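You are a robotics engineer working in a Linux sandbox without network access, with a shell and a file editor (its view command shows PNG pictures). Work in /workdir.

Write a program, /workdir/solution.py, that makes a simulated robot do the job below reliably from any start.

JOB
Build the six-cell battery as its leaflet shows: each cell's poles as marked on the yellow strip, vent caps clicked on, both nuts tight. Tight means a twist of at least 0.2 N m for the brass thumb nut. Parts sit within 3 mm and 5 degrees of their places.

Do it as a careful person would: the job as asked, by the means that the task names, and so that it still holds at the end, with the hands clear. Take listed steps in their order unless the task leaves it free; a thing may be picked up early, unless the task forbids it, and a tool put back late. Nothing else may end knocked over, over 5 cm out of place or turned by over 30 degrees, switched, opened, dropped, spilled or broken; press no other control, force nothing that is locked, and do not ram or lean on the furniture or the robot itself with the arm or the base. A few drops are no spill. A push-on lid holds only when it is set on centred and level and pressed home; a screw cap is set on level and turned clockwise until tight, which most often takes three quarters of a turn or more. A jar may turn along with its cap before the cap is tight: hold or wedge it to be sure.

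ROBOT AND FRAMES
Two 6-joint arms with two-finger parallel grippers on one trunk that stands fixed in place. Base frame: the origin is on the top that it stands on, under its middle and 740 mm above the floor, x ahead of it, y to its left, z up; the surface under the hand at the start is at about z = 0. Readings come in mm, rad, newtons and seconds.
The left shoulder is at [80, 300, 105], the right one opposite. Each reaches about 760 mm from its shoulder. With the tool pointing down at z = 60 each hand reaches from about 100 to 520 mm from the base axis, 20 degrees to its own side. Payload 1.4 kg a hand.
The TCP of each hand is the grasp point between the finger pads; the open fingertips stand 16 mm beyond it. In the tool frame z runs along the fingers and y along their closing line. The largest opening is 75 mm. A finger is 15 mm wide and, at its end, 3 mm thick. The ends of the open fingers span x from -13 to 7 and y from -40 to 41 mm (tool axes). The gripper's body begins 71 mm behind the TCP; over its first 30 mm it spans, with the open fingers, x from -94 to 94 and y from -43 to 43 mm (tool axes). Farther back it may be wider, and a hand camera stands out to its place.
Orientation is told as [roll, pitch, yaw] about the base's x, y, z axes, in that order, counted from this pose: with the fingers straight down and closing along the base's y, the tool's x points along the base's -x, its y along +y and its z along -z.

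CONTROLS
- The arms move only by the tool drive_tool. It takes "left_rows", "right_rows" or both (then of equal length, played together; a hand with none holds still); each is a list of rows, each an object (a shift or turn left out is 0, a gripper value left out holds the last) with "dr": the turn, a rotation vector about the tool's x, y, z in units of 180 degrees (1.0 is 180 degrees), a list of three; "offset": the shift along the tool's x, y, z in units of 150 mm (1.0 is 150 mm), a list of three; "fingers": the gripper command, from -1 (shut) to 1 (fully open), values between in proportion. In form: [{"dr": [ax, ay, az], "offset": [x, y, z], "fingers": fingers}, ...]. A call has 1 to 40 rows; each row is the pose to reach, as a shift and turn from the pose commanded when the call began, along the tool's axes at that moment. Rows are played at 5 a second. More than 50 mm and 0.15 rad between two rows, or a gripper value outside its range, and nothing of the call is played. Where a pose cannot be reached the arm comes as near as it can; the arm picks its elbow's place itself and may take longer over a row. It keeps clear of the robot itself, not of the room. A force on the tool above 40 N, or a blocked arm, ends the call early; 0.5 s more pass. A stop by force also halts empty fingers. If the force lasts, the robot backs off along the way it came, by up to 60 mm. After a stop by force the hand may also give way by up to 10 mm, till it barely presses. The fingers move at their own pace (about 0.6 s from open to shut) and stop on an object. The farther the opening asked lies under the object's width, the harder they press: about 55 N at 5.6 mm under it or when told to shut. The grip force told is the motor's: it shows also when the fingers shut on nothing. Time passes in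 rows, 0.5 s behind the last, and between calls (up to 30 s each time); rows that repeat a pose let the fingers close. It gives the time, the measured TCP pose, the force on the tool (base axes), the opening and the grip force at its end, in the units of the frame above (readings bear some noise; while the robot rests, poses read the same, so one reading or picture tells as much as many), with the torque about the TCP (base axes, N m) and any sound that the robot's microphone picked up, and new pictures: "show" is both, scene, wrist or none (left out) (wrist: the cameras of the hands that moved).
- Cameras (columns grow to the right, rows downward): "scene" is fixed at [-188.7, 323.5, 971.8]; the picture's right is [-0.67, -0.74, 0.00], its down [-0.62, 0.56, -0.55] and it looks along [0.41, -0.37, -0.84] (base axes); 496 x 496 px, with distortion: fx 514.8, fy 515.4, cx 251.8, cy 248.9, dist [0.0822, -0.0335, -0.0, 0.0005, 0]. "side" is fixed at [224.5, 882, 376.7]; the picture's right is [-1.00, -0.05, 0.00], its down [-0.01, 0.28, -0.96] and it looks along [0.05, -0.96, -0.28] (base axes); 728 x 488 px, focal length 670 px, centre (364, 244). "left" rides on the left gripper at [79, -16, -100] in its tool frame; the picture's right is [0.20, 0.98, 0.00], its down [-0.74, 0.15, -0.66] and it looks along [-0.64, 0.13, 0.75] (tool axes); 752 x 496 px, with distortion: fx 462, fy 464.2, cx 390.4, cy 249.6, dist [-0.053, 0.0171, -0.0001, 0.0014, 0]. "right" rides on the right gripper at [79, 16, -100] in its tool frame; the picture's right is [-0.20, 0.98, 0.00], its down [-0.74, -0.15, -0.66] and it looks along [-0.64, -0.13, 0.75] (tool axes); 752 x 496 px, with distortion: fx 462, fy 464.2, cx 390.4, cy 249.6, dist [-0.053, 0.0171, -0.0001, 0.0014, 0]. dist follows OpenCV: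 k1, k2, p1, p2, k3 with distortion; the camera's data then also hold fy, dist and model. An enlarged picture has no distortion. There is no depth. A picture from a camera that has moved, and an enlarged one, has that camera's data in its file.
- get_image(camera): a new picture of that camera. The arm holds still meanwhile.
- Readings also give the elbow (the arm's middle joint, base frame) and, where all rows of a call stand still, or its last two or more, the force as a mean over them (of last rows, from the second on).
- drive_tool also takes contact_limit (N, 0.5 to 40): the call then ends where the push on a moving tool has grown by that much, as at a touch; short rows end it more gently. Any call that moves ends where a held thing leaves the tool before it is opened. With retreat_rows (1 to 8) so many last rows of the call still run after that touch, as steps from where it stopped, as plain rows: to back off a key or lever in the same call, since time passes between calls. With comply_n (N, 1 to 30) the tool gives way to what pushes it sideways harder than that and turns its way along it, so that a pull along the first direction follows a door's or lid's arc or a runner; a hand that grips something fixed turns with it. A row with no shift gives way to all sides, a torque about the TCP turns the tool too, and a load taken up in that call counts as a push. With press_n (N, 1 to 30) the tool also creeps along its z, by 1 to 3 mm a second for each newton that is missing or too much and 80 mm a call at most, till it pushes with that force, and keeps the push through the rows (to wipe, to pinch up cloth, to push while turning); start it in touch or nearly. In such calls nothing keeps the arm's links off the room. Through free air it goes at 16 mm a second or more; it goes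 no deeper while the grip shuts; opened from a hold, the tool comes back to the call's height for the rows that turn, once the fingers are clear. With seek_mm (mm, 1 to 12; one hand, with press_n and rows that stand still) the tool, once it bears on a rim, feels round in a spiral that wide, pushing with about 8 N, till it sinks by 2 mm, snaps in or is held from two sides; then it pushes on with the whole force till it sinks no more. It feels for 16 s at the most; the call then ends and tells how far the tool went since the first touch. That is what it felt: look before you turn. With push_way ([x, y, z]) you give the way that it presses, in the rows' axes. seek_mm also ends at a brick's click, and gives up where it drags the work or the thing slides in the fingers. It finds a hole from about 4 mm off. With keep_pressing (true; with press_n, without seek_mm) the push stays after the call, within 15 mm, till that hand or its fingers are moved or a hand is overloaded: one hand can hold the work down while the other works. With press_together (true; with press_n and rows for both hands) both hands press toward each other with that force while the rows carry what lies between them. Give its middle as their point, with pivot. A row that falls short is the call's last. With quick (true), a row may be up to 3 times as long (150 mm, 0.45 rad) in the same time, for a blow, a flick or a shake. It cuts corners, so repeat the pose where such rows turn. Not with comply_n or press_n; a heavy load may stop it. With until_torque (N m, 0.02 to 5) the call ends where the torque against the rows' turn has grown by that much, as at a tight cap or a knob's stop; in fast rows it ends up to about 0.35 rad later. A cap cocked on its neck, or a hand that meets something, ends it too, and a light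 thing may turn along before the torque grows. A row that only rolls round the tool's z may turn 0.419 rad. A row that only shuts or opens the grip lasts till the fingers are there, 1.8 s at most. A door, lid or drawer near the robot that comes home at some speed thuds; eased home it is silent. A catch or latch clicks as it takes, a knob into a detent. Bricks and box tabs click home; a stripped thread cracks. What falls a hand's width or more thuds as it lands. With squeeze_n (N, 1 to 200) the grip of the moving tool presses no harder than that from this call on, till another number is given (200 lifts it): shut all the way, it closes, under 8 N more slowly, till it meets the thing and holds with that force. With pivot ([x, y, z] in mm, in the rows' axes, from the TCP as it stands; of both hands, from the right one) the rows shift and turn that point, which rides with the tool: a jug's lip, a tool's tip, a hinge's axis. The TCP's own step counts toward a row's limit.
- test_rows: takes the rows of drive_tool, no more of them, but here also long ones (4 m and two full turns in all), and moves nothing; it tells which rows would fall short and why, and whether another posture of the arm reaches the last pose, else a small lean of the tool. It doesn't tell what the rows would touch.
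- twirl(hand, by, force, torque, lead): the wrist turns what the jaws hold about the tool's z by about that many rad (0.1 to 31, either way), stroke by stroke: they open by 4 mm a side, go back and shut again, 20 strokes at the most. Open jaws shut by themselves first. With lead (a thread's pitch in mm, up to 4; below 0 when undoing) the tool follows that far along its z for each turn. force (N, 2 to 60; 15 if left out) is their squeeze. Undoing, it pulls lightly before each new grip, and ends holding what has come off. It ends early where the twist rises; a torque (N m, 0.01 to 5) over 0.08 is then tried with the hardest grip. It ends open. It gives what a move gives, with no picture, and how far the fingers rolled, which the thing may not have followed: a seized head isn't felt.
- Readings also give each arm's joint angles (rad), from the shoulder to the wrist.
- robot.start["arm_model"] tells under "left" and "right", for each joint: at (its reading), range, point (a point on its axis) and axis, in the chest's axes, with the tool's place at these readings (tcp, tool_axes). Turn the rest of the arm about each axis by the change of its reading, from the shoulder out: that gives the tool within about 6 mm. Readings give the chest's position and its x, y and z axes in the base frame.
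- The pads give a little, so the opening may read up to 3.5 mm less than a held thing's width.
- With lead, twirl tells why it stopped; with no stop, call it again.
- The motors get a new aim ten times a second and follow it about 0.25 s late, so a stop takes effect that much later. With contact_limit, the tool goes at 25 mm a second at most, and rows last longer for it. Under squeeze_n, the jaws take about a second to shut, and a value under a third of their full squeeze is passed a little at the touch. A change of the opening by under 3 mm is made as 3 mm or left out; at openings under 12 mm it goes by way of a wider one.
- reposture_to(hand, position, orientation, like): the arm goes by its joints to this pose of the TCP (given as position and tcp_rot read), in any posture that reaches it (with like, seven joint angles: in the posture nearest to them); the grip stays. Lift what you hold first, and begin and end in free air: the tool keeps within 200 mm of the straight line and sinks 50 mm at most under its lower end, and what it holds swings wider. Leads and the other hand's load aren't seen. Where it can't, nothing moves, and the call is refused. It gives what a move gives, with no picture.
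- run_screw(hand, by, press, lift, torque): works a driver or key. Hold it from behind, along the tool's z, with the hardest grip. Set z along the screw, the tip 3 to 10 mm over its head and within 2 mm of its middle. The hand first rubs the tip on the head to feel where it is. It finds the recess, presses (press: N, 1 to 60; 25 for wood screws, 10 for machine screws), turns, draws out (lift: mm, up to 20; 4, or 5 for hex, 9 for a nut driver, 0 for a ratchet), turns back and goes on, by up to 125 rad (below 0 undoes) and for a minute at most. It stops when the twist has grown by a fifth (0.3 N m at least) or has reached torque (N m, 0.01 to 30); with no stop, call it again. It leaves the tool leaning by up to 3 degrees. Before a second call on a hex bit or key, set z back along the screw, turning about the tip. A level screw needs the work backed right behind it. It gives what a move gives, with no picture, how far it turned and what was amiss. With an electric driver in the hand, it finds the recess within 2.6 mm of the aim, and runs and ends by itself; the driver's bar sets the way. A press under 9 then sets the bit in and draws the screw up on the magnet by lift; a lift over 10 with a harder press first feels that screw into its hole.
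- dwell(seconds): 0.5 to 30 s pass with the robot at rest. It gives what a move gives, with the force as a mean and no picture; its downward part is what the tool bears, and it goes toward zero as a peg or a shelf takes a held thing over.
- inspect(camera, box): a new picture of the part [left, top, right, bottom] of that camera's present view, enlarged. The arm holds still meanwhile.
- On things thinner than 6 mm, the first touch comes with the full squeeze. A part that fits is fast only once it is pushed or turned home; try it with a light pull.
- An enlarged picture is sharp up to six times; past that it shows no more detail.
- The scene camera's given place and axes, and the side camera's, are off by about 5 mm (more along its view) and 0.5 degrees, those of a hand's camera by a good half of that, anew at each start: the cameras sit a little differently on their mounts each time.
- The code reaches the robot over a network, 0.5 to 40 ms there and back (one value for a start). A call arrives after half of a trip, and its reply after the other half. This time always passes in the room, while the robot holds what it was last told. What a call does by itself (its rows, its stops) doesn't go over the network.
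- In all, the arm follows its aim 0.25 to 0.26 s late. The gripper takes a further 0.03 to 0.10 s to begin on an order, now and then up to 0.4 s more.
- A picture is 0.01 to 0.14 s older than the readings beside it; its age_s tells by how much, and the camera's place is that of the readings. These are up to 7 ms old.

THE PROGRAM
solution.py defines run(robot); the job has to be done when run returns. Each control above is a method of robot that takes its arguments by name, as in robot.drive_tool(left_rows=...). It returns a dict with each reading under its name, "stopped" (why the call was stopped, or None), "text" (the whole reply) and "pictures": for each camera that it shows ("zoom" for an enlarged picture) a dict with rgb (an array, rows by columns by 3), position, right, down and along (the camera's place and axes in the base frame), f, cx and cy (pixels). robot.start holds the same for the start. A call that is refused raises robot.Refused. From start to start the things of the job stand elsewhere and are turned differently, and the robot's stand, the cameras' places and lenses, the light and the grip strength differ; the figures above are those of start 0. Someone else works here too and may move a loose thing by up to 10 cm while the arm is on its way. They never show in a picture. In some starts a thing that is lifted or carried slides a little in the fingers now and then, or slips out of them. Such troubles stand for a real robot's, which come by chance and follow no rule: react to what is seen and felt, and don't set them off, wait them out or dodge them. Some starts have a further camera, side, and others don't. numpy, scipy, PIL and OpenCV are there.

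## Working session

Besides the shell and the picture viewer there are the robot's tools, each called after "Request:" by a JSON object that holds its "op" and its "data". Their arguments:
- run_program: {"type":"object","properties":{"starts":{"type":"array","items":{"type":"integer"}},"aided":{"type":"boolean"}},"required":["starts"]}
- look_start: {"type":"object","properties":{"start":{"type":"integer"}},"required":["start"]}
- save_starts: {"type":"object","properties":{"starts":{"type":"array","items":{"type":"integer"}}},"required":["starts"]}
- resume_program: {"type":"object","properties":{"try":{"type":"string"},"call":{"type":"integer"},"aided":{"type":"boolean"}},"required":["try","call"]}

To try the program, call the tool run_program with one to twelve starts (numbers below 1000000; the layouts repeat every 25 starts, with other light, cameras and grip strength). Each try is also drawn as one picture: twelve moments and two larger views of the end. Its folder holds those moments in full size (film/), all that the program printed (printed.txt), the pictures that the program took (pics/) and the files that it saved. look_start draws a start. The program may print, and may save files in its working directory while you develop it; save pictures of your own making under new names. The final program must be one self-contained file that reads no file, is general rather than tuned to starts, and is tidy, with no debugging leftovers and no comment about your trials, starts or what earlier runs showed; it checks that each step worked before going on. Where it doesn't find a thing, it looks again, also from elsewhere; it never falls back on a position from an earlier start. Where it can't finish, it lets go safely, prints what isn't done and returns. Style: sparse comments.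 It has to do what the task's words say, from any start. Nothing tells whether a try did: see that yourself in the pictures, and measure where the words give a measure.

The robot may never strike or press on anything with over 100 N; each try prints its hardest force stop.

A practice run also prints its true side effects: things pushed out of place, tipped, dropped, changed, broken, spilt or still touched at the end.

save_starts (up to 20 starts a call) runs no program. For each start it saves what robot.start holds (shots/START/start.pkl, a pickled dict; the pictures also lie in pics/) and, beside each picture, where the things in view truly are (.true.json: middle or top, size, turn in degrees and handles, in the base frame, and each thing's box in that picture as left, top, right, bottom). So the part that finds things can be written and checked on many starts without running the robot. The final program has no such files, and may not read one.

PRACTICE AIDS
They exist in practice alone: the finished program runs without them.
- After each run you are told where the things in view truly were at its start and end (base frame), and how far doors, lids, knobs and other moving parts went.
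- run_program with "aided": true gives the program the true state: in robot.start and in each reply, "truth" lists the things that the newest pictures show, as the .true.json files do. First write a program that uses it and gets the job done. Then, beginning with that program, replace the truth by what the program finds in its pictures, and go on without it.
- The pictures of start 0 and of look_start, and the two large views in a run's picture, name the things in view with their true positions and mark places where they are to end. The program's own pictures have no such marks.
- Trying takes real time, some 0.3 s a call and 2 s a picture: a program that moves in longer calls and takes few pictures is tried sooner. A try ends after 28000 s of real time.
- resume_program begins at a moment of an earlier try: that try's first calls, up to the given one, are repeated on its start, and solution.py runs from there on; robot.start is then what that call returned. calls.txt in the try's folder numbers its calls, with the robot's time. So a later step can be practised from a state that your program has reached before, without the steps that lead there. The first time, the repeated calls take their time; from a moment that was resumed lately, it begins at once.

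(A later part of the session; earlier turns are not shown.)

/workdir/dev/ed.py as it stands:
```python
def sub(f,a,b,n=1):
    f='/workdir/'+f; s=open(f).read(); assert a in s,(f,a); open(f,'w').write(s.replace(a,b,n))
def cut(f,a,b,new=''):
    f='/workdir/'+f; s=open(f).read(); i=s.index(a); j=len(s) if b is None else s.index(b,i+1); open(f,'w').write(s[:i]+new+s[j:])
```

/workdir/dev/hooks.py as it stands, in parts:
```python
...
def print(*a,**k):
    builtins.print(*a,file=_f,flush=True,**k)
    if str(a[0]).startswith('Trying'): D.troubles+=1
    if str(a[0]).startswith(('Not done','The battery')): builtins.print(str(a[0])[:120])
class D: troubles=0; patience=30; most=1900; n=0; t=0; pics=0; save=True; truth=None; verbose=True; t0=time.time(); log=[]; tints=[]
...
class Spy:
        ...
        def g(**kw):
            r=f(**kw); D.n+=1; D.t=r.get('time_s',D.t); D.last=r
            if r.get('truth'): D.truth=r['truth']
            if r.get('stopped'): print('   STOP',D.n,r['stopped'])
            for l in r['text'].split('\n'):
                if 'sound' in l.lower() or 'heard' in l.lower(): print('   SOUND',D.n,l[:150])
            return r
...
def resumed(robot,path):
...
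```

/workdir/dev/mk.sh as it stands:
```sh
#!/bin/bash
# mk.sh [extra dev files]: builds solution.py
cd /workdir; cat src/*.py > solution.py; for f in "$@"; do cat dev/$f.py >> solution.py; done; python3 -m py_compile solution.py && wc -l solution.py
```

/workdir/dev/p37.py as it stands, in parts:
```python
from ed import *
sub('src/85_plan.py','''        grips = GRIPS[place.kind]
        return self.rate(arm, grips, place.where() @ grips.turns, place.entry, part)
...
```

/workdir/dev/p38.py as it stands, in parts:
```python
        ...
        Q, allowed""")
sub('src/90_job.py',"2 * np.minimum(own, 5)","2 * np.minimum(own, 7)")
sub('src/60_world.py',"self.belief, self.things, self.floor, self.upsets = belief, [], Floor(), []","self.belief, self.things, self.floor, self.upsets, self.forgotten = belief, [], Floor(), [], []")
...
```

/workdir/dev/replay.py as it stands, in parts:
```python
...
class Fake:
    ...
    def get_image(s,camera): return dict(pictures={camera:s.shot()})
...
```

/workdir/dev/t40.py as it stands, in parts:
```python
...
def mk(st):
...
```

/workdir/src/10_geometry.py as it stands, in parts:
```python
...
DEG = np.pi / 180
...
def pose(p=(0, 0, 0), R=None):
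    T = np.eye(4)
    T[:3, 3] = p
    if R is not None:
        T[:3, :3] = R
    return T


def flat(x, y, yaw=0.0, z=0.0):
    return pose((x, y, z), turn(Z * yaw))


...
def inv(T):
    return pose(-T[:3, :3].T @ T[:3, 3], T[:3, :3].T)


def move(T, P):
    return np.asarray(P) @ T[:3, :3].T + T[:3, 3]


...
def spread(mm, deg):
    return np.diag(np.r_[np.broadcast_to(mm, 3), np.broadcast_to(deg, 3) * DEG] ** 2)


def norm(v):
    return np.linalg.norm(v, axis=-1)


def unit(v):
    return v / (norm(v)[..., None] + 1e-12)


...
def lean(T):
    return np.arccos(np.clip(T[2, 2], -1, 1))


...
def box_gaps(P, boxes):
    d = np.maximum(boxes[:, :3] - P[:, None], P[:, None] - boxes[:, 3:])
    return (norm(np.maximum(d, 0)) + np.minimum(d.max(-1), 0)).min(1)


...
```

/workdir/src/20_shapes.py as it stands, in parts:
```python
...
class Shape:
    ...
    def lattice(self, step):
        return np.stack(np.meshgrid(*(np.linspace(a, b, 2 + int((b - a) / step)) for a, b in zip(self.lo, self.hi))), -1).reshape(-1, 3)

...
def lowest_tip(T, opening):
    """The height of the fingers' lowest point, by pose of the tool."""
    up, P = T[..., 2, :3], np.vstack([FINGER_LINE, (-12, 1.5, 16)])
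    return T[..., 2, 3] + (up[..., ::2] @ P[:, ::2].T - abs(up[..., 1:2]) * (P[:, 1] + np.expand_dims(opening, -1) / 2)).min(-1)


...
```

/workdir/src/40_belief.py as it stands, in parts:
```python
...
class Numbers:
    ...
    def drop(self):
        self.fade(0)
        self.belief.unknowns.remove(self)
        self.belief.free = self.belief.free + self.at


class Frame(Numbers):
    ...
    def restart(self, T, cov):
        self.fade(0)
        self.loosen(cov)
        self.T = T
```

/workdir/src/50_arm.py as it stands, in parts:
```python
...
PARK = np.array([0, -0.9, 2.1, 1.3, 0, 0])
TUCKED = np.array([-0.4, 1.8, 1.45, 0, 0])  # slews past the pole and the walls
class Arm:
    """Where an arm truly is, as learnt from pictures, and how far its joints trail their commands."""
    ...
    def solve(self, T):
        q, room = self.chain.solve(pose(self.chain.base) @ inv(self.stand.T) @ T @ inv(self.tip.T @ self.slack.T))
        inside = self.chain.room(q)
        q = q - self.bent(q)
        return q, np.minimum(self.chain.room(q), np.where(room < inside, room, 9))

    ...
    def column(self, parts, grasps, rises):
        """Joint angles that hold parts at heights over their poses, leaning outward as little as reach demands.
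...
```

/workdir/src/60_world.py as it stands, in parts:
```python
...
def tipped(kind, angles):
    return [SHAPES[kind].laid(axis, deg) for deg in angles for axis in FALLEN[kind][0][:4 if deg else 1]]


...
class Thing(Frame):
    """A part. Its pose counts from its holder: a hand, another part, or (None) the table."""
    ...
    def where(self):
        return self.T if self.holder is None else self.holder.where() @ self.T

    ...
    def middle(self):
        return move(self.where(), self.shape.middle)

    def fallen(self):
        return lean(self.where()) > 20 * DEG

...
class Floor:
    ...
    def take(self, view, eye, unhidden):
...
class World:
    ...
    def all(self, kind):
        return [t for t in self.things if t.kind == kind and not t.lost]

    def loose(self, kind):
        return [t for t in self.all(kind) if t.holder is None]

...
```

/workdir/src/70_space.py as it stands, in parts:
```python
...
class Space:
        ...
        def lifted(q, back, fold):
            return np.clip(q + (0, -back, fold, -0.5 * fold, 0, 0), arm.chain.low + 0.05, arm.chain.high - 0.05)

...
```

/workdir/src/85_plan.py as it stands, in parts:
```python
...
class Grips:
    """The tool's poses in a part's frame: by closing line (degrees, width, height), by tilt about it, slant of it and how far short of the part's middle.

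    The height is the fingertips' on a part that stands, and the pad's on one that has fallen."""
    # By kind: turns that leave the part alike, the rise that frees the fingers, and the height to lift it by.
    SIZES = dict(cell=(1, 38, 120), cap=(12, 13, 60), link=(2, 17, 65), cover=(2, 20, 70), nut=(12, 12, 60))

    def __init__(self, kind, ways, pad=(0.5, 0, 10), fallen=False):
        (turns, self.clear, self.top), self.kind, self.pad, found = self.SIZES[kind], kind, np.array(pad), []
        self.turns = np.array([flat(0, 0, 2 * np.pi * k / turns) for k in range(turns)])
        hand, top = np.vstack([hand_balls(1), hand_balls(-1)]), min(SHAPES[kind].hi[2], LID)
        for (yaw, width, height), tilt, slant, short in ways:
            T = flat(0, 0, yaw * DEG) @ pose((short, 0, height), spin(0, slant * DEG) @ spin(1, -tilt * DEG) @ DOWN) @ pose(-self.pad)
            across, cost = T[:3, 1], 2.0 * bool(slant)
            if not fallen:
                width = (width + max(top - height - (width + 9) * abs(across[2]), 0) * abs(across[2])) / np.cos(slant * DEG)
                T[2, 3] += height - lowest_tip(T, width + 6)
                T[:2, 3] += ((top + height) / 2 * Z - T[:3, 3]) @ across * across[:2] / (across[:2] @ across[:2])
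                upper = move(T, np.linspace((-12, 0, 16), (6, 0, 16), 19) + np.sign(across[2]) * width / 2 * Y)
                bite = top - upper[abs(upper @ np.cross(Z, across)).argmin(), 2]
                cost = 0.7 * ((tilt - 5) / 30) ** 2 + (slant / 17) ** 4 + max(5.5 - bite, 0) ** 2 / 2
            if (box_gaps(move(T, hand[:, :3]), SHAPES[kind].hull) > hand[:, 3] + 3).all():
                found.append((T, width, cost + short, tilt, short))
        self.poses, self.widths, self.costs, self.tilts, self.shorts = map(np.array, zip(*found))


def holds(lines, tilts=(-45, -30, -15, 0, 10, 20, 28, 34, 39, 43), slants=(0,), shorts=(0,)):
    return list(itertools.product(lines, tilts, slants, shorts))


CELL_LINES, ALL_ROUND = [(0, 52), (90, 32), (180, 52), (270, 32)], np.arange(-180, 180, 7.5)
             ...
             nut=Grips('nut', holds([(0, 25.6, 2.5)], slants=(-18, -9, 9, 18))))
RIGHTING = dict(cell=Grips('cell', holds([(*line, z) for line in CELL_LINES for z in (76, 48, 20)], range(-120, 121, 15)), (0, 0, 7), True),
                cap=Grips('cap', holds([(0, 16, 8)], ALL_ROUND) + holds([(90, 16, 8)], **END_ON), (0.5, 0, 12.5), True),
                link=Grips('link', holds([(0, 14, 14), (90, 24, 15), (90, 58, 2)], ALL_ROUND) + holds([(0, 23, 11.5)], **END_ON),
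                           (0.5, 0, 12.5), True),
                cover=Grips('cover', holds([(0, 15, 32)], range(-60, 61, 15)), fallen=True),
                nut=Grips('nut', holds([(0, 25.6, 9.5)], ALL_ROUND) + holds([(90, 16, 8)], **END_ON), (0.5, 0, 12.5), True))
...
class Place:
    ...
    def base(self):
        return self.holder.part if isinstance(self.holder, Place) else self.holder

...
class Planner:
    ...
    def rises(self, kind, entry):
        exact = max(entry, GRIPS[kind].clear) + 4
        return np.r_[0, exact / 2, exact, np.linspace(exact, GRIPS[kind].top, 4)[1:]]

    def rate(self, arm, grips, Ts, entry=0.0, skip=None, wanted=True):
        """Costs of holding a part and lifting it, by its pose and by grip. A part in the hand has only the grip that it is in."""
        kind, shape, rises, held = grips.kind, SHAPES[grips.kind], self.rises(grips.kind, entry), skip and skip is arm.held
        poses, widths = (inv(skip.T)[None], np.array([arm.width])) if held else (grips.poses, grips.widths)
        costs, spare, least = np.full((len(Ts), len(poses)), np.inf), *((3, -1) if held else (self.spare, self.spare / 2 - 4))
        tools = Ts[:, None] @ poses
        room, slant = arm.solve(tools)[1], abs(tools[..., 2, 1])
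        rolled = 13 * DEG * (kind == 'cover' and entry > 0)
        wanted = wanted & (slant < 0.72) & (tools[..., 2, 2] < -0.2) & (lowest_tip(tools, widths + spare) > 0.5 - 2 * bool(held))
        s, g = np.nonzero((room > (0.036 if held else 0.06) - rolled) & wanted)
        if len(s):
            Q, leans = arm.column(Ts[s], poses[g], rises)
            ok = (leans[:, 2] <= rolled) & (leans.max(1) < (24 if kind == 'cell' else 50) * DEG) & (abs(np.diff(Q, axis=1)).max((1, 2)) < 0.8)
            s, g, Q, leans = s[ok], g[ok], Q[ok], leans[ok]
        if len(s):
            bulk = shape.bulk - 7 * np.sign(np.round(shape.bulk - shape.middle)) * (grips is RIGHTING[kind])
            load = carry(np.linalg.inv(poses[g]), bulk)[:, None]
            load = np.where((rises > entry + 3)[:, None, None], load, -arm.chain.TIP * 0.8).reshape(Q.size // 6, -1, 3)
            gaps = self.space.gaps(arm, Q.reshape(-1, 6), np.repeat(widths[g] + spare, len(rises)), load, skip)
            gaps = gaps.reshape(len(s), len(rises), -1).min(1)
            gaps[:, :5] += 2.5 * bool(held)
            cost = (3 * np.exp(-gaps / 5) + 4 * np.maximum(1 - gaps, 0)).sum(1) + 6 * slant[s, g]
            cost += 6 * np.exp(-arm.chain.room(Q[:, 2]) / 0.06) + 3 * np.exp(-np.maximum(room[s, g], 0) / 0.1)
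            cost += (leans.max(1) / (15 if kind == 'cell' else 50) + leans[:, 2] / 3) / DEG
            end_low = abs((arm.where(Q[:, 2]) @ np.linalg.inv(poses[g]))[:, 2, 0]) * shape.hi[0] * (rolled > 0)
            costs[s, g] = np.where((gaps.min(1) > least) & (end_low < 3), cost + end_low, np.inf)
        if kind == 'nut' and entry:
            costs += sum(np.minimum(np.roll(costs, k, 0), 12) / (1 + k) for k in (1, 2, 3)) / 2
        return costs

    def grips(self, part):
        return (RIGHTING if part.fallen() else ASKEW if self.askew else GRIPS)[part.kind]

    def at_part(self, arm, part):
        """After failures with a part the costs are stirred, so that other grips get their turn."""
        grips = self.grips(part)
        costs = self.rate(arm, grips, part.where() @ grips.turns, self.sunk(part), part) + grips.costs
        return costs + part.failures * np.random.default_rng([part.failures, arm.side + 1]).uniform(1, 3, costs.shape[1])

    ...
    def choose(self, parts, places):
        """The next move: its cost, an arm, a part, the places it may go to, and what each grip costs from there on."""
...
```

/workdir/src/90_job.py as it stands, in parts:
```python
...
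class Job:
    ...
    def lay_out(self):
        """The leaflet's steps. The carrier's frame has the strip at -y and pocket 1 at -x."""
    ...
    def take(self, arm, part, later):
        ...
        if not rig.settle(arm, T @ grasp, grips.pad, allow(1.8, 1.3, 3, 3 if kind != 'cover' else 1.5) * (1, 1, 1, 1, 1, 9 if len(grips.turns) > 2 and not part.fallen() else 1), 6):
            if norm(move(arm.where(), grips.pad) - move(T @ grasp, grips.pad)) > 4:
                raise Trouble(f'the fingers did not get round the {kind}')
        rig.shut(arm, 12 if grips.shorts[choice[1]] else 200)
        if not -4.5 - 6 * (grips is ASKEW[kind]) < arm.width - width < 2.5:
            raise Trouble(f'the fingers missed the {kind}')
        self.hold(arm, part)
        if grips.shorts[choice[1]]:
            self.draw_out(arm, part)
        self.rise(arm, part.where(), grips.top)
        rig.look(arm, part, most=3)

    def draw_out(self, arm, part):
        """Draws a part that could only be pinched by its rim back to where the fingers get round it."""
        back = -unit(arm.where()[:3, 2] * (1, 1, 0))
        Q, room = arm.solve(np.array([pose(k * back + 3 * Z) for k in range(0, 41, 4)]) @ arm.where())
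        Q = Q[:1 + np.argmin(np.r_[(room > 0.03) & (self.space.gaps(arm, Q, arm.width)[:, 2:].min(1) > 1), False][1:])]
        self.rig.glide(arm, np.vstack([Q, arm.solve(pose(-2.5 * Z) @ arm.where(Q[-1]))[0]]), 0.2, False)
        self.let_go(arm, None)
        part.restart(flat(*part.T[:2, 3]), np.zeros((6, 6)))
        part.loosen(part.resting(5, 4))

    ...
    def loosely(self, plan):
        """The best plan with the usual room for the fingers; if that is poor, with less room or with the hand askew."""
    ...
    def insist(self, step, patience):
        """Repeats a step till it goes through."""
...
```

```bash
cd /workdir && export OMP_NUM_THREADS=1 && cat > dev/t93.py <<'EOF'
from t40 import *
job=mk(20); W=job.world; P=job.planner; W.strip=9; W.marks[0]=9*(-1)**np.arange(6); job.rig.view_from_above=lambda *a,**k:None; job.lay_out()
print([(t.kind,t.middle()[:2].round().tolist()) for t in W.things])
cells=W.loose('cell'); pk=job.steps[0]+job.steps[1]
for k,t in zip([p for p in pk if p.name!='cell 4'],cells):
    t.holder=k.base(); t.T=k.T.copy(); k.part=t
part=W.loose('cell')[0]
print(job.rig.arms[1].chain.base, part.shape.lo, part.shape.hi)
for rest in tipped('cell',[90]):
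    if move(rest,part.shape.middle)[2]>20: continue
    d=rest[:2,2]; yaw=np.arctan2(-48,-23)-np.arctan2(d[1],d[0])
    T=flat(0,0,yaw)@rest; T[:2,3]+=np.array([127,-248])-move(T,part.shape.middle)[:2]; part.T=T
    Pw=move(T,part.shape.lattice(6))
    print('foot gap',box_gaps(abs(np.where(Y,abs(Pw),Pw)-(60,300,0)),Arm.FOOT).min())
    for slew in (0,-0.8,-1.3,0.8):
        job.rig.arms[1].rest=PARK+np.eye(6)[0]*slew
        for spare in (8,4,1):
            P.spare=spare
            print(slew,spare,[(np.isfinite(c:=P.at_part(a,part)).sum(),c.min().round(1)) for a in job.rig.arms])
    arm=job.rig.arms[0]; g=RIGHTING['cell']; job.rig.arms[1].rest=PARK+np.eye(6)[0]*-1.3
    for arm in job.rig.arms:
      tools=T@g.poses; Q,room=arm.solve(tools); ok=(room>0.06)&(abs(tools[:,2,1])<.72)&(tools[:,2,2]<-.2)
      gaps=job.space.gaps(arm,Q[ok],g.widths[ok]+4,skip=part)
      for i,ga in zip(np.nonzero(ok)[0],gaps): print(arm.name,g.tilts[i],g.poses[i][2,3].round(),g.widths[i],ga[:5].round(),ga[5:].min().round(),lowest_tip(tools[i],g.widths[i]+4).round())
    break
EOF
PYTHONPATH=$PYTHONPATH:dev timeout 200 python3 dev/t93.py; grep -n "def hand_balls" -A22 src/*.py
```

```text
[('leaflet', [644.0, -153.0]), ('carrier', [340.0, -102.0]), ('cell', [364.0, 223.0]), ('cell', [22.0, 115.0]), ('cell', [194.0, -82.0]), ('cell', [196.0, 66.0]), ('cell', [438.0, 257.0]), ('cell', [569.0, 211.0]), ('link', [469.0, -486.0]), ('link', [178.0, -181.0]), ('link', [90.0, -450.0]), ('link', [173.0, -319.0]), ('link', [447.0, -323.0]), ('cover', [475.0, -55.0]), ('cap', [416.0, -137.0]), ('cap', [386.0, -416.0]), ('cap', [92.0, -131.0])]
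[  60. -300.  105.] [-15.75 -25.75   0.75] [ 15.75  25.75 105.  ]
foot gap -17.74602714460184
0 8 [(np.int64(0), np.float64(inf)), (np.int64(0), np.float64(inf))]
0 4 [(np.int64(0), np.float64(inf)), (np.int64(0), np.float64(inf))]
0 1 [(np.int64(0), np.float64(inf)), (np.int64(0), np.float64(inf))]
-0.8 8 [(np.int64(0), np.float64(inf)), (np.int64(0), np.float64(inf))]
-0.8 4 [(np.int64(0), np.float64(inf)), (np.int64(0), np.float64(inf))]
-0.8 1 [(np.int64(0), np.float64(inf)), (np.int64(0), np.float64(inf))]
-1.3 8 [(np.int64(0), np.float64(inf)), (np.int64(0), np.float64(inf))]
-1.3 4 [(np.int64(0), np.float64(inf)), (np.int64(0), np.float64(inf))]
-1.3 1 [(np.int64(0), np.float64(inf)), (np.int64(0), np.float64(inf))]
0.8 8 [(np.int64(0), np.float64(inf)), (np.int64(0), np.float64(inf))]
0.8 4 [(np.int64(0), np.float64(inf)), (np.int64(0), np.float64(inf))]
0.8 1 [(np.int64(0), np.float64(inf)), (np.int64(0), np.float64(inf))]
left 120 72.0 52 [-29.  11.  40.  40. -47.] 34.0 5.0
left 120 44.0 52 [-13.  11.  40.  40. -27.] 40.0 5.0
left 120 16.0 52 [-2. 11. 40. 40. -1.] 19.0 5.0
right 15 83.0 52 [-53. -84. -47.  40.  40.] -15.0 -23.0
right 30 82.0 52 [-63. -32.  32.  40.  40.] -17.0 -7.0
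right 45 81.0 52 [-64.  -1.  40.  40.  40.] 10.0 1.0
right 60 80.0 52 [-71.   9.  40.  40.  40.] 23.0 2.0
right 75 78.0 52 [-59.  10.  40.  40.  40.] 27.0 4.0
right 90 76.0 52 [-58.  12.  40.  40.  40.] 30.0 7.0
right 15 55.0 52 [-53. -84. -49.  40.  40.] -16.0 -23.0
right 30 54.0 52 [-61. -31.  40.  40.  40.] -12.0 -7.0
right 45 53.0 52 [-57.  -1.  40.  40.  40.] 8.0 1.0
right 60 52.0 52 [-63.   9.  40.  40.  40.] 25.0 2.0
right 75 50.0 52 [-68.  10.  40.  40.  40.] 31.0 4.0
right 45 25.0 52 [-52.  -1.  40.  40.  40.] 6.0 1.0
right 60 24.0 52 [-64.   9.  40.  40.  40.] 14.0 2.0
right -120 72.0 52 [-40.   9.  40.  40.  40.] 7.0 2.0
right -105 74.0 52 [-45.  10.  40.  40.  40.] 30.0 4.0
right -90 76.0 52 [-38.  12.  40.  40.  40.] 35.0 7.0
right -75 78.0 52 [-34.  11.  40.  40.  40.] 34.0 6.0
right -60 80.0 52 [-44.  11.  40.  40.  40.] 30.0 5.0
right -120 44.0 52 [-20.   9.  40.  40.  40.] 8.0 2.0
right -105 46.0 52 [-42.  10.  40.  40.  40.] 22.0 4.0
right -90 48.0 52 [-45.  12.  40.  40.  40.] 35.0 7.0
right -75 50.0 52 [-41.  11.  40.  40.  40.] 37.0 6.0
right -60 52.0 52 [-43.  11.  40.  40.  40.] 38.0 5.0
right -120 16.0 52 [ 3.  9. 40. 40. 40.] 4.0 2.0
right -105 18.0 52 [-23.  10.  40.  40.  40.] 8.0 4.0
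right -90 20.0 52 [-44.  12.  40.  40.  40.] 12.0 7.0
right -75 22.0 52 [-45.  11.  40.  40.  40.] 12.0 6.0
right -60 24.0 52 [-45.  11.  40.  40.  40.] 13.0 5.0
right -45 25.0 52 [-48.  11.  40.  40.  40.] 15.0 5.0
src/20_shapes.py:270:def hand_balls(side):
src/20_shapes.py-271-    rails = [beads((x, -34, -74, 15), (x, 34, -74, 15)) for x in (-76, -44, -12)]
src/20_shapes.py-272-    return np.vstack(rails + [beads((-44, 0, -105, 34), (-44, 0, -190, 34)), [(-78, 0, -98, 20)],
src/20_shapes.py-273-                              beads((-5, -4 * side, -120, 11), (62, -14 * side, -110, 10)), [(85, -17 * side, -107, 21)]])
src/20_shapes.py-274-
src/20_shapes.py-275-
src/20_shapes.py-276-POLE_BALLS = beads((-2, 0, 15, 60), (-5, 0, 85, 44), (-150, 0, 620, 32))
src/20_shapes.py-277-
src/20_shapes.py-278-
src/20_shapes.py-279-def pole_gaps(P):
src/20_shapes.py-280-    x, y, z = np.moveaxis(P, -1, 0)
src/20_shapes.py-281-    return np.hypot(x - np.interp(z, (85, 620), (-4, -150)), y) - np.interp(z, (30, 80, 300), (64, 40, 22))
```

```bash
cd /workdir && export OMP_NUM_THREADS=1 && (PYTHONPATH=$PYTHONPATH:dev timeout 280 python3 dev/t86.py cell 14 20 3 7 11 17 22 > dev/o1.txt 2>&1 &) ; sleep 8; cat > dev/p39.py <<'EOF'
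from ed import sub
sub('src/85_plan.py',"""for z in (76, 48, 20)], range(-120, 121, 15)), (0, 0, 7), True),""","""for z in (76, 48, 20)], range(-120, 121, 15))
                           + holds([(*line, 13) for line in CELL_LINES], (-150, -135, -120, -105, 105, 120, 135, 150)), (0, 0, 7), True),""")
EOF
cd dev && python3 p39.py && cd .. && PYTHONPATH=$PYTHONPATH:dev timeout 200 python3 dev/t93.py | grep -v "^right"; PYTHONPATH=$PYTHONPATH:dev timeout 200 python3 dev/t86.py cell 14 20 3 7 11 17 22 > dev/o2.txt 2>&1; cat dev/o1.txt dev/o2.txt
```

```text
[('leaflet', [644.0, -153.0]), ('carrier', [340.0, -102.0]), ('cell', [364.0, 223.0]), ('cell', [22.0, 115.0]), ('cell', [194.0, -82.0]), ('cell', [196.0, 66.0]), ('cell', [438.0, 257.0]), ('cell', [569.0, 211.0]), ('link', [469.0, -486.0]), ('link', [178.0, -181.0]), ('link', [90.0, -450.0]), ('link', [173.0, -319.0]), ('link', [447.0, -323.0]), ('cover', [475.0, -55.0]), ('cap', [416.0, -137.0]), ('cap', [386.0, -416.0]), ('cap', [92.0, -131.0])]
[  60. -300.  105.] [-15.75 -25.75   0.75] [ 15.75  25.75 105.  ]
foot gap -17.74602714460184
0 8 [(np.int64(0), np.float64(inf)), (np.int64(0), np.float64(inf))]
0 4 [(np.int64(0), np.float64(inf)), (np.int64(0), np.float64(inf))]
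0 1 [(np.int64(0), np.float64(inf)), (np.int64(0), np.float64(inf))]
-0.8 8 [(np.int64(0), np.float64(inf)), (np.int64(0), np.float64(inf))]
-0.8 4 [(np.int64(0), np.float64(inf)), (np.int64(0), np.float64(inf))]
-0.8 1 [(np.int64(0), np.float64(inf)), (np.int64(0), np.float64(inf))]
-1.3 8 [(np.int64(0), np.float64(inf)), (np.int64(0), np.float64(inf))]
-1.3 4 [(np.int64(0), np.float64(inf)), (np.int64(0), np.float64(inf))]
-1.3 1 [(np.int64(0), np.float64(inf)), (np.int64(0), np.float64(inf))]
0.8 8 [(np.int64(0), np.float64(inf)), (np.int64(0), np.float64(inf))]
0.8 4 [(np.int64(0), np.float64(inf)), (np.int64(0), np.float64(inf))]
0.8 1 [(np.int64(0), np.float64(inf)), (np.int64(0), np.float64(inf))]
left 120 72.0 52 [-29.  11.  40.  40. -47.] 34.0 5.0
left 120 44.0 52 [-13.  11.  40.  40. -27.] 40.0 5.0
left 120 16.0 52 [-2. 11. 40. 40. -1.] 19.0 5.0
left 105 11.0 52 [ -4.  11.  40.  40. -16.] 11.0 6.0
left 120 10.0 52 [ 1. 11. 40. 40.  6.] 13.0 5.0
left 135 8.0 52 [ 7. 11. 40. 40. 27.] 13.0 5.0
left 150 7.0 52 [  9. -26.  40.  40.  40.] 8.0 6.0
cell bad 0 of 84
cell bad 0 of 84
```

```bash
cd /workdir && export OMP_NUM_THREADS=1 && cat > dev/t94.py <<'EOF'
from t40 import *
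job=mk(20); W=job.world; P=job.planner; W.strip=9; W.marks[0]=9*(-1)**np.arange(6); job.rig.view_from_above=lambda *a,**k:None; job.lay_out()
cells=W.loose('cell'); pk=job.steps[0]+job.steps[1]
for k,t in zip([p for p in pk if p.name!='cell 4'],cells):
    t.holder=k.base(); t.T=k.T.copy(); k.part=t
part=W.loose('cell')[0]; L,R=job.rig.arms
rest=[r for r in tipped('cell',[90]) if move(r,part.shape.middle)[2]<20][0]
d=rest[:2,2]; yaw=np.arctan2(-48,-23)-np.arctan2(d[1],d[0])
T=flat(0,0,yaw)@rest; T[:2,3]+=np.array([127,-248])-move(T,part.shape.middle)[:2]; part.T=T
g=RIGHTING['cell']; rises=P.rises('cell',0); print(rises)
for name,q in (('park',PARK),('slew',np.r_[-1.3,PARK[1:]]),('tuck',np.r_[-1.5,TUCKED]),('up',np.r_[-1.5,-0.1,1.5,1.4,0,0])):
    R.rest=q; print(name,R.where(q)[:3,3].round(),job.space.gaps(R,q,40.).min())
    arm=L; tools=T@g.poses; Q,room=arm.solve(tools); ok=(room>0.06)&(abs(tools[:,2,1])<.72)&(tools[:,2,2]<-.2)&(g.poses[:,2,3]<20)
    for i in np.nonzero(ok)[0]:
        Q,leans=arm.column(T[None],g.poses[i][None],rises)
        gaps=job.space.gaps(arm,Q[0],g.widths[i]+4,skip=part)
        print('  ',g.tilts[i],(leans[0]/DEG).round(),gaps[:,0].round(),gaps[:,1].round(),gaps[:,4].round(),gaps[:,5:].min(1).round())
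    for spare in (8,4,1):
        P.spare=spare; print(spare,[(np.isfinite(c:=P.at_part(a,part)).sum(),c.min().round(1)) for a in job.rig.arms])
EOF
PYTHONPATH=$PYTHONPATH:dev timeout 200 python3 dev/t94.py
```

```text
[  0.  21.  42.  68.  94. 120.]
park [ 188. -300.  195.] 28.947671646806725
   120 [0. 0. 0. 0. 0. 0.] [-2.  2.  5. 17. 40. 40.] [11. 32. 40. 40. 40. 40.] [-10. -24. -31. -36. -27. -28.] [19. 31. 40. 40. 40. 40.]
   105 [ 0.  2.  3.  6.  9. 12.] [-4.  2.  8. 19. 40. 40.] [11. 32. 40. 40. 40. 40.] [-29. -42. -63. -46. -30. -28.] [11. 27. 40. 40. 40. 40.]
   120 [0. 0. 0. 0. 0. 0.] [ 1.  5.  8. 19. 40. 40.] [11. 32. 40. 40. 40. 40.] [ -7. -17. -24. -30. -23. -23.] [13. 27. 40. 40. 40. 40.]
   135 [0. 0. 0. 0. 0. 0.] [ 7.  8.  8. 19. 40. 40.] [11. 32. 40. 40. 40. 40.] [28. 17.  7.  4. 12.  1.] [13. 27. 40. 40. 40. 40.]
   150 [0. 0. 0. 0. 0. 0.] [ 9.  9.  9. 19. 40. 40.] [-26.  -5.  16.  40.  40.  40.] [40. 38. 28. 23. 26. 24.] [ 8. 24. 40. 40. 40. 40.]
8 [(np.int64(0), np.float64(inf)), (np.int64(0), np.float64(inf))]
4 [(np.int64(0), np.float64(inf)), (np.int64(0), np.float64(inf))]
1 [(np.int64(0), np.float64(inf)), (np.int64(0), np.float64(inf))]
slew [  94. -424.  195.] 28.947671646806768
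   120 [0. 0. 0. 0. 0. 0.] [-2.  2.  5. 17. 40. 40.] [11. 32. 40. 40. 40. 40.] [ -1.  -6. -11. -10.  -0.   9.] [19. 31. 40. 40. 40. 40.]
   105 [ 0.  2.  3.  6.  9. 12.] [-4.  2.  8. 19. 40. 40.] [11. 32. 40. 40. 40. 40.] [-16. -20. -20. -21. -12.  -0.] [11. 27. 40. 40. 40. 40.]
   120 [0. 0. 0. 0. 0. 0.] [ 1.  5.  8. 19. 40. 40.] [11. 32. 40. 40. 40. 40.] [ 6. -2. -6. -6.  4. 11.] [13. 27. 40. 40. 40. 40.]
   135 [0. 0. 0. 0. 0. 0.] [ 7.  8.  8. 19. 40. 40.] [11. 32. 40. 40. 40. 40.] [27. 19. 14. 14. 14. 20.] [13. 27. 40. 40. 40. 40.]
   150 [0. 0. 0. 0. 0. 0.] [ 9.  9.  9. 19. 40. 40.] [-26.  -5.  16.  40.  40.  40.] [40. 40. 37. 30. 28. 30.] [ 8. 24. 40. 40. 40. 40.]
8 [(np.int64(0), np.float64(inf)), (np.int64(0), np.float64(inf))]
4 [(np.int64(0), np.float64(inf)), (np.int64(0), np.float64(inf))]
1 [(np.int64(0), np.float64(inf)), (np.int64(0), np.float64(inf))]
tuck [  72. -475.  206.] -5.513028805642875
   120 [0. 0. 0. 0. 0. 0.] [-2.  2.  5. 17. 40. 40.] [11. 32. 40. 40. 40. 40.] [ 16.  11.   7.  -2.  -7. -15.] [19. 31. 40. 40. 40. 40.]
   105 [ 0.  2.  3.  6.  9. 12.] [-4.  2.  8. 19. 40. 40.] [11. 32. 40. 40. 40. 40.] [  2.  -5.  -5. -12. -11. -21.] [11. 27. 40. 40. 40. 40.]
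   120 [0. 0. 0. 0. 0. 0.] [ 1.  5.  8. 19. 40. 40.] [11. 32. 40. 40. 40. 40.] [23. 18. 13.  5. -1. -9.] [13. 27. 40. 40. 40. 40.]
   135 [0. 0. 0. 0. 0. 0.] [ 7.  8.  8. 19. 40. 40.] [11. 32. 40. 40. 40. 40.] [40. 40. 38. 32. 23. 16.] [13. 27. 40. 40. 40. 40.]
   150 [0. 0. 0. 0. 0. 0.] [ 9.  9.  9. 19. 40. 40.] [-26.  -5.  16.  40.  40.  40.] [40. 40. 40. 40. 40. 40.] [ 8. 24. 40. 40. 40. 40.]
8 [(np.int64(0), np.float64(inf)), (np.int64(0), np.float64(inf))]
4 [(np.int64(0), np.float64(inf)), (np.int64(0), np.float64(inf))]
1 [(np.int64(0), np.float64(inf)), (np.int64(0), np.float64(inf))]
up [  79. -563.  227.] -84.31627684027274
   120 [0. 0. 0. 0. 0. 0.] [-2.  2.  5. 17. 40. 40.] [11. 32. 40. 40. 40. 40.] [24. 25. 25. 24. 23. 20.] [19. 31. 40. 40. 40. 40.]
   105 [ 0.  2.  3.  6.  9. 12.] [-4.  2.  8. 19. 40. 40.] [11. 32. 40. 40. 40. 40.] [ 2.  9.  9. 13. 12. 12.] [11. 27. 40. 40. 40. 40.]
   120 [0. 0. 0. 0. 0. 0.] [ 1.  5.  8. 19. 40. 40.] [11. 32. 40. 40. 40. 40.] [31. 32. 32. 31. 30. 27.] [13. 27. 40. 40. 40. 40.]
   135 [0. 0. 0. 0. 0. 0.] [ 7.  8.  8. 19. 40. 40.] [11. 32. 40. 40. 40. 40.] [40. 40. 40. 40. 40. 40.] [13. 27. 40. 40. 40. 40.]
   150 [0. 0. 0. 0. 0. 0.] [ 9.  9.  9. 19. 40. 40.] [-26.  -5.  16.  40.  40.  40.] [40. 40. 40. 40. 40. 40.] [ 8. 24. 40. 40. 40. 40.]
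8 [(np.int64(0), np.float64(inf)), (np.int64(0), np.float64(inf))]
4 [(np.int64(0), np.float64(inf)), (np.int64(0), np.float64(inf))]
1 [(np.int64(0), np.float64(inf)), (np.int64(0), np.float64(inf))]
```

```bash
cd /workdir && ls runs/050_start270/film | head -20; ls runs/050_start270/pics | tail -20; tail -5 runs/050_start270/calls.txt | cut -c1-200
```

```text
00_0s.png
01_20s.png
02_48s.png
03_86s.png
04_109s.png
05_145s.png
06_204s.png
07_266s.png
08_332s.png
09_438s.png
10_576s.png
11_685s.png
337_left.json
337_left.png
339_left.json
339_left.png
341_left.json
341_left.png
343_left.json
343_left.png
346_left.json
346_left.png
348_left.json
348_left.png
350_left.json
350_left.png
352_left.json
352_left.png
355_left.json
355_left.png
357_left.json
357_left.png
312 675.7 s get_image
313 677.4 s drive_tool
314 677.4 s get_image
315 684.1 s drive_tool
316 685.2 s drive_tool
```

View /workdir/runs/050_start270/pics/357_left.png

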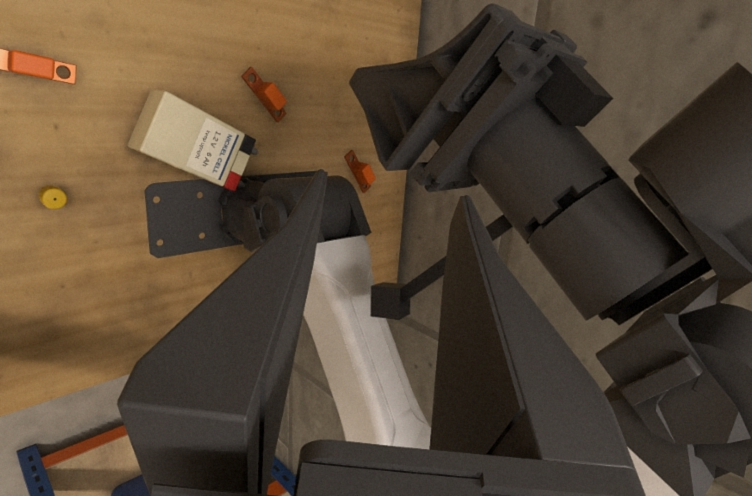

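View /workdir/runs/050_start270/film/11_685s.png

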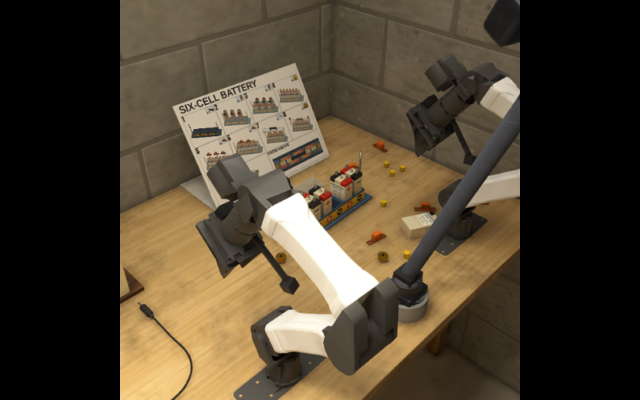

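```bash
cd /workdir && cat dev/replay.py; head -c 1500 runs/051_start267/solution.py | head -5; tail -30 runs/051_start267/solution.py; grep -n "" runs/050_start270/calls.txt | sed -n 215,300p | awk '{printf "%s %s %s | ", $1,$2,$4}'
```

```text
from lib import *
import json
class Fake:
    def __init__(s,d):
        s.d=d; calls=[l.split() for l in open(d+'/calls.txt') if l.split()[0].isdigit()]
        s.log=ld(d+'/log.pkl'); first=s.log[0]['n']
        ns=[int(c[0]) for c in calls if c[3] in('get_image','inspect') and int(c[0])>=first-1]
        fs=sorted(glob.glob(d+'/pics/*.png'),key=lambda f:int(os.path.basename(f).split('_')[0])); fs=[f for f in fs if not os.path.basename(f).startswith('000')]
        s.files=dict(zip(ns[::-1],fs[::-1])); s.n=None
    def shot(s):
        f=s.files[s.n]; j=json.load(open(f[:-4]+'.json')); j['rgb']=cv2.imread(f)[:,:,::-1]; return j
    def get_image(s,camera): return dict(pictures={camera:s.shot()})
    def inspect(s,camera,box): return dict(pictures=dict(zoom=s.shot()))
    def goto(s,job,n):
        s.n=n; job.rig.robot=s; last=None
        for a in job.rig.arms:
            e=[l for l in s.log if l['arm']==a.name and l['n']<n]
            if e:
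                if abs(a.q-e[-1]['q']).max()>2e-4: a.slack.fade(0.); a.slack.T=np.eye(4); a.slack.loosen(a.SLACK)
                a.q,a.width=e[-1]['q'],e[-1]['w']
        name=os.path.basename(s.files[n])[:-4].split('_',1)[1]
        return {a.name:a for a in job.rig.arms}.get(name)
def load(f):
    job,n=ldz(f)
    for t in job.world.things: t.shape=SHAPES[t.kind]; t.__dict__.setdefault('misses',0); t.__dict__.setdefault('sightings',5)
    job.world.__dict__.setdefault('upsets',[])
    for a in job.rig.arms: a.__dict__.setdefault('adrift',False); a.__dict__.setdefault('refused',[])
    return job
"""Builds the six-cell battery: cells, vent caps, links, cover and thumb nuts, in the leaflet's order."""
import itertools

import cv2
import numpy as np
def finish(job):
    pickle.dump(D.log,open('log.pkl','wb')); dump(job,'end.pkl')
    if D.tints: np.save('tints.npy',np.vstack(D.tints))
@wrapm(Job,'watch')
def _(old,s,arm,part,place):
    r=old(s,arm,part,place)
    if place.holder and part.kind in ('cover','nut'):
        b=place.base().guess(); c=s.belief.cov((b@(inv(b.T)@part.where())).inv()@part.guess()); d=np.sqrt(np.diag(c)); n=nudge_of(inv(place.where())@part.where())
        print('   watch',r,'sd',d[:3],d[3:]/DEG,'rel',n[:3],n[3:]/DEG)
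    return r
def run(robot):
    D.save=False; D.verbose=False
    job=Job(Spy(robot)); rig=job.rig; W=job.world; P=job.planner; arm=rig.arms[1]
    job.insist(rig.survey,3); job.insist(job.lay_out,3)
    near=lambda:[t for t in W.loose('cap') if norm(t.middle()[:2]-(52,-442))<40]
    rig.explore(near); part=near()[0]
    c=P.at_part(arm,part); s,g=np.unravel_index(c.argmin(),c.shape); G=GRIPS['cap']; arm.opening=38.
    job.sight(arm,part.where()@G.turns[s],G.poses[g],62,part.middle()); rig.look(arm,part)
    dump(job,'job%04d.pkl'%D.n); print('AT',D.n,arm.q,part.middle(),arm.bent(arm.q),arm.stand.T[:3,3],arm.chain.base,arm.chain.low,arm.chain.high)
    out=[]; P.spare=4.
    for askew in (False,True):
        P.askew=askew; G=P.grips(part); c=P.at_part(arm,part); order=np.argsort(c.ravel())[:int(np.isfinite(c).sum())]
        print('n',len(order))
        for i in order[::1+len(order)//45]:
            s,g=np.unravel_index(i,c.shape); Q=job.line(arm,part.where()@G.turns[s],G.poses[g],[60,45,30,17,8,0])
            way=arm.dense(np.array([arm.q,Q[0]]),2.5)[1:][:30]; C=np.vstack([way,Q[1:]])
            try: t=robot.test_rows(right_rows=arm.rows(C))['text']
            except robot.Refused as e: t='REFUSED '+str(e)
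            out.append((C,t)); print('%.1f'%c[s,g],'tilt',G.tilts[g],'rows',len(C),Q[-1],arm.own_gaps(Q,38.).round(),t[:420].replace('\n',' | '))
    pickle.dump(out,open('tests.pkl','wb'))
215:215 414.3 get_image | 216:216 417.0 drive_tool | 217:217 417.0 get_image | 218:218 418.1 drive_tool | 219:219 419.0 drive_tool | 220:220 420.9 drive_tool | 221:221 421.9 drive_tool | 222:222 422.8 drive_tool | 223:223 424.3 drive_tool | 224:224 427.2 drive_tool | 225:225 427.2 get_image | 226:226 432.6 drive_tool | 227:227 432.6 get_image | 228:228 437.6 drive_tool | 229:229 437.6 get_image | 230:230 439.1 drive_tool | 231:231 439.9 drive_tool | 232:232 441.0 drive_tool | 233:233 442.9 drive_tool | 234:234 444.8 drive_tool | 235:235 444.8 get_image | 236:236 451.6 drive_tool | 237:237 457.0 drive_tool | 238:238 457.0 get_image | 239:239 459.2 drive_tool | 240:240 459.2 get_image | 241:241 461.1 drive_tool | 242:242 462.7 drive_tool | 243:243 465.0 drive_tool | 244:244 465.0 get_image | 245:245 467.9 drive_tool | 246:246 468.6 drive_tool | 247:247 469.8 drive_tool | 248:248 471.1 drive_tool | 249:249 471.1 get_image | 250:250 482.0 drive_tool | 251:251 482.0 get_image | 252:252 507.3 drive_tool | 253:253 507.3 get_image | 254:254 541.6 drive_tool | 255:255 541.6 get_image | 256:256 550.0 drive_tool | 257:257 554.2 drive_tool | 258:258 554.2 get_image | 259:259 556.1 drive_tool | 260:260 556.1 get_image | 261:261 563.2 drive_tool | 262:262 563.2 get_image | 263:263 565.3 drive_tool | 264:264 565.3 get_image | 265:265 576.3 drive_tool | 266:266 576.3 get_image | 267:267 578.7 drive_tool | 268:268 578.7 get_image | 269:269 586.7 drive_tool | 270:270 591.3 drive_tool | 271:271 591.3 get_image | 272:272 592.9 drive_tool | 273:273 592.9 get_image | 274:274 597.2 drive_tool | 275:275 597.2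 get_image | 276:276 598.7 drive_tool | 277:277 598.7 get_image | 278:278 602.6 drive_tool | 279:279 602.6 get_image | 280:280 604.7 drive_tool | 281:281 604.7 get_image | 282:282 608.6 drive_tool | 283:283 608.6 get_image | 284:284 610.5 drive_tool | 285:285 610.5 get_image | 286:286 617.5 drive_tool | 287:287 617.5 get_image | 288:288 619.3 drive_tool | 289:289 619.3 get_image | 290:290 623.3 drive_tool | 291:291 623.3 get_image | 292:292 625.1 drive_tool | 293:293 625.1 get_image | 294:294 629.0 drive_tool | 295:295 629.0 get_image | 296:296 631.0 drive_tool | 297:297 631.0 get_image | 298:298 637.3 drive_tool | 299:299 637.3 get_image | 300:300 639.5 drive_tool | 
```

```bash
cd /workdir && export OMP_NUM_THREADS=1 && cat > dev/p40.py <<'EOF'
from ed import sub
sub('src/85_plan.py',"""                           + holds([(*line, 13) for line in CELL_LINES], (-150, -135, -120, -105, 105, 120, 135, 150)), (0, 0, 7), True),""",
"""                           + [((*line, z), way * tilt, 0, -3 * way) for line in CELL_LINES for way in (-1, 1)
                              for z, tilts in ((76, (45, 60, 75)), (13, (105, 120, 135))) for tilt in tilts], (0, 0, 7), True),""")
sub('src/85_plan.py',"found.append((T, width, cost + short, tilt, short))","found.append((T, width, cost + abs(short) * (8 if fallen else 1), tilt, short))")
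sub('src/85_plan.py',"""    The height is the fingertips' on a part that stands, and the pad's on one that has fallen.\"\"\"""","""    The height is the fingertips' on a part that stands, and the pad's on one that has fallen. A short grip only drags.\"\"\"""")
sub('src/85_plan.py',"""            load = np.where((rises > entry + 3)[:, None, None], load, -arm.chain.TIP * 0.8).reshape(Q.size // 6, -1, 3)""",
"""            lifted = (rises > entry + 3) & (bool(held) | (grips.shorts[g, None] == 0))
            load = np.where(lifted[..., None, None], load, -arm.chain.TIP * 0.8).reshape(Q.size // 6, -1, 3)""")
sub('src/90_job.py',"self.draw_out(arm, part)\n","self.draw_out(arm, part, T @ inv(turned))\n")
sub('src/90_job.py',"""    def draw_out(self, arm, part):
        \"\"\"Draws a part that could only be pinched by its rim back to where the fingers get round it.\"\"\"""","""    def draw_out(self, arm, part, T):
        \"\"\"Draws a part that could only be pinched by its rim or its end back from T, to where it can be lifted.\"\"\"""")
sub('src/90_job.py',"part.restart(flat(*part.T[:2, 3]), np.zeros((6, 6)))","part.restart(pose((part.T - T)[:3, 3] * (1, 1, 0)) @ T, np.zeros((6, 6)))")
EOF
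cd dev && python3 p40.py && cd .. && cat >> dev/t94.py <<'EOF'
R.rest=PARK
for _ in range(3):
    t=time.time(); cost,arm,pt,targets,later=job.loosely(lambda:P.choose([part],[p for p in pk if not p.part])); print('choose',cost,time.time()-t,P.spare,P.askew)
    if np.isinf(cost): break
    c=P.at_part(arm,part)+later; s,k=np.unravel_index(c.argmin(),c.shape); print(arm.name,g.tilts[k],g.shorts[k],g.poses[k][:3,3],c.min(),targets[0].where()[:3,3],lean(targets[0].T))
    if not g.shorts[k]: break
    part.T=pose(-40*unit((part.T@g.poses[k])[:3,2]*(1,1,0)))@part.T; print(part.middle())
EOF
PYTHONPATH=$PYTHONPATH:dev timeout 300 python3 dev/t94.py | grep -v "^   "
```

```text
[  0.  21.  42.  68.  94. 120.]
park [ 188. -300.  195.] 28.947671646806725
8 [(np.int64(1), np.float64(30.1)), (np.int64(0), np.float64(inf))]
4 [(np.int64(1), np.float64(29.8)), (np.int64(0), np.float64(inf))]
1 [(np.int64(1), np.float64(29.6)), (np.int64(0), np.float64(inf))]
slew [  94. -424.  195.] 28.947671646806768
8 [(np.int64(1), np.float64(25.7)), (np.int64(0), np.float64(inf))]
4 [(np.int64(1), np.float64(25.3)), (np.int64(0), np.float64(inf))]
1 [(np.int64(1), np.float64(25.1)), (np.int64(0), np.float64(inf))]
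tuck [  72. -475.  206.] -5.513028805642875
8 [(np.int64(1), np.float64(25.6)), (np.int64(0), np.float64(inf))]
4 [(np.int64(1), np.float64(25.3)), (np.int64(0), np.float64(inf))]
1 [(np.int64(1), np.float64(25.1)), (np.int64(0), np.float64(inf))]
up [  79. -563.  227.] -84.31627684027274
8 [(np.int64(1), np.float64(25.4)), (np.int64(0), np.float64(inf))]
4 [(np.int64(2), np.float64(25.1)), (np.int64(0), np.float64(inf))]
1 [(np.int64(2), np.float64(24.9)), (np.int64(0), np.float64(inf))]
choose 25.603377094508915 4.848252534866333 8.0 False
left 135 -3 [-7.95  0.    8.05] 30.313262898798396 [230.07  51.91  16.  ] 1.5707963267948966
[ 144.28 -211.93   16.  ]
choose -0.754829613080986 4.912354469299316 8.0 False
right -105 0 [-6.76  0.   18.19] 3.256254405250134 [194.72   6.44  16.  ] 1.5707963267948966
```

Request:
{"op": "save_starts", "data": {"starts": [270]}}

```text
shots/270: start.pkl, pics/000_scene.true.json, pics/000_right.true.json, pics/000_left.true.json, pics/000_side.true.json
```

```bash
cd /workdir && cat > dev/r_t.py <<'EOF'
def run(robot):
    D.verbose=False
    if robot.start['time_s']<300:
        job=resumed(robot,'/workdir/runs/051_start267/job0034.pkl'); W=job.world; rig=job.rig; P=job.planner
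        part=[t for t in W.loose('cap') if norm(t.middle()[:2]-(52,-442))<40][0]
        def step():
            part=[t for t in W.loose('cap') if norm(t.middle()[:2]-(52,-442))<40][0]
            def plan():
                arm=rig.arms[1]; pick=P.at_part(arm,part).min(0); return (pick.min(),)
            print('cost',job.loosely(plan),P.spare,P.askew); job.part=part; job.take(rig.arms[1],part,0)
        job.insist(step,6); builtins.print('held',rig.arms[1].held and rig.arms[1].held.kind,D.n,D.troubles); return
    first=pickle.load(open('/workdir/shots/270/start.pkl','rb'))
    spy=Spy(robot); spy.start=dict(robot.start,arm_model=first['arm_model'],pictures=dict(scene=robot.get_image(camera='scene')['pictures']['scene'],left=first['pictures']['left'],right=first['pictures']['right']))
    spy.start.setdefault('chest position',first['chest position'])
    job=Job(spy); W=job.world; rig=job.rig
    for a in rig.arms: a.opening=40.; rig.robot.reposture_to(**a.posture)
    W.upsets=[(np.array([127.,-248]),150)]
    rig.explore0=rig.explore; rig.explore=lambda done,looks=16: rig.explore0(lambda:W.all('carrier'),looks)
    job.insist(rig.survey,3); job.insist(job.lay_out,3); del rig.explore, rig.explore0
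    c=W.all('carrier')[0]
    for t in W.loose('cell'):
        if abs(move(inv(c.where()),t.middle())[1])<40 and not t.fallen(): W.things.remove(t); t.drop()
    for k in job.steps[0]+job.steps[1]:
        if k.name!='cell 4':
            t=Thing(job.belief,'cell',k.T.copy(),spread(.7,.7)); t.holder=k.base(); t.sightings=5; W.things.append(t); k.part=t
    try:
        for _ in range(7):
            if all(k.part for k in job.steps[1]): break
            job.insist(job.advance,5)
    except Exception: print(traceback.format_exc())
    builtins.print([bool(k.part) for k in job.steps[1]],D.n,D.troubles)
EOF
dev/mk.sh hooks r_t
```

```text
2721 solution.py
```

Request:
{"op": "resume_program", "data": {"try": "051_start267", "call": 34, "aided": true}}

```text
start 267: the program ran to its end; ended at 96 s after 9 calls; force stops 0; side effects: nb vent2 is still touched; picture: runs/054_start267/film.png
truly, at the start (base frame, mm): blue cell carrier middle [250.0, -32.0, 72.0], turned -177.0 degrees; wet cell middle [125.0, -177.0, 53.0], turned -89.0 degrees; wet cell middle [339.0, 181.0, 53.0], turned -64.0 degrees; wet cell middle [268.0, 88.0, 53.0], turned -21.0 degrees; wet cell middle [52.0, 94.0, 53.0], turned -26.0 degrees; wet cell middle [302.0, -227.0, 53.0], turned 174.0 degrees; wet cell middle [481.0, 163.0, 53.0], turned 77.0 degrees; cell link middle [132.0, -561.0, 12.0], turned -174.0 degrees; cell link middle [420.0, -445.0, 12.0], turned -108.0 degrees; cell link middle [330.0, -129.0, 12.0], turned -106.0 degrees; cell link middle [307.0, -459.0, 12.0], turned -162.0 degrees; cell link middle [206.0, -247.0, 12.0], turned -78.0 degrees; clear cover middle [468.0, -43.0, 20.0], turned 90.0 degrees; vent cap middle [466.0, -482.0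, 8.0], turned -56.0 degrees; vent cap middle [396.0, -324.0, 8.0], turned 43.0 degrees; vent cap middle [52.0, -442.0, 8.0], turned -82.0 degrees
truly, at the end (base frame, mm): blue cell carrier middle [250.0, -32.0, 72.0], turned -177.0 degrees; wet cell middle [125.0, -177.0, 53.0], turned -89.0 degrees; wet cell middle [339.0, 181.0, 53.0], turned -64.0 degrees; wet cell middle [268.0, 88.0, 53.0], turned -21.0 degrees; wet cell middle [52.0, 94.0, 53.0], turned -26.0 degrees; wet cell middle [302.0, -227.0, 53.0], turned 174.0 degrees; wet cell middle [481.0, 163.0, 53.0], turned 77.0 degrees; cell link middle [132.0, -561.0, 12.0], turned -174.0 degrees; cell link middle [420.0, -445.0, 12.0], turned -108.0 degrees; cell link middle [330.0, -129.0, 12.0], turned -106.0 degrees; cell link middle [307.0, -459.0, 12.0], turned -162.0 degrees; cell link middle [206.0, -247.0, 12.0], turned -78.0 degrees; clear cover middle [468.0, -43.0, 20.0], turned 90.0 degrees; vent cap middle [466.0, -482.0, 8.0], turned -56.0 degrees; vent cap middle [396.0, -324.0, 8.0], turned 43.0 degrees; vent cap middle [52.0, -442.0, 68.0], turned -82.0 degrees
held cap 43 0
```

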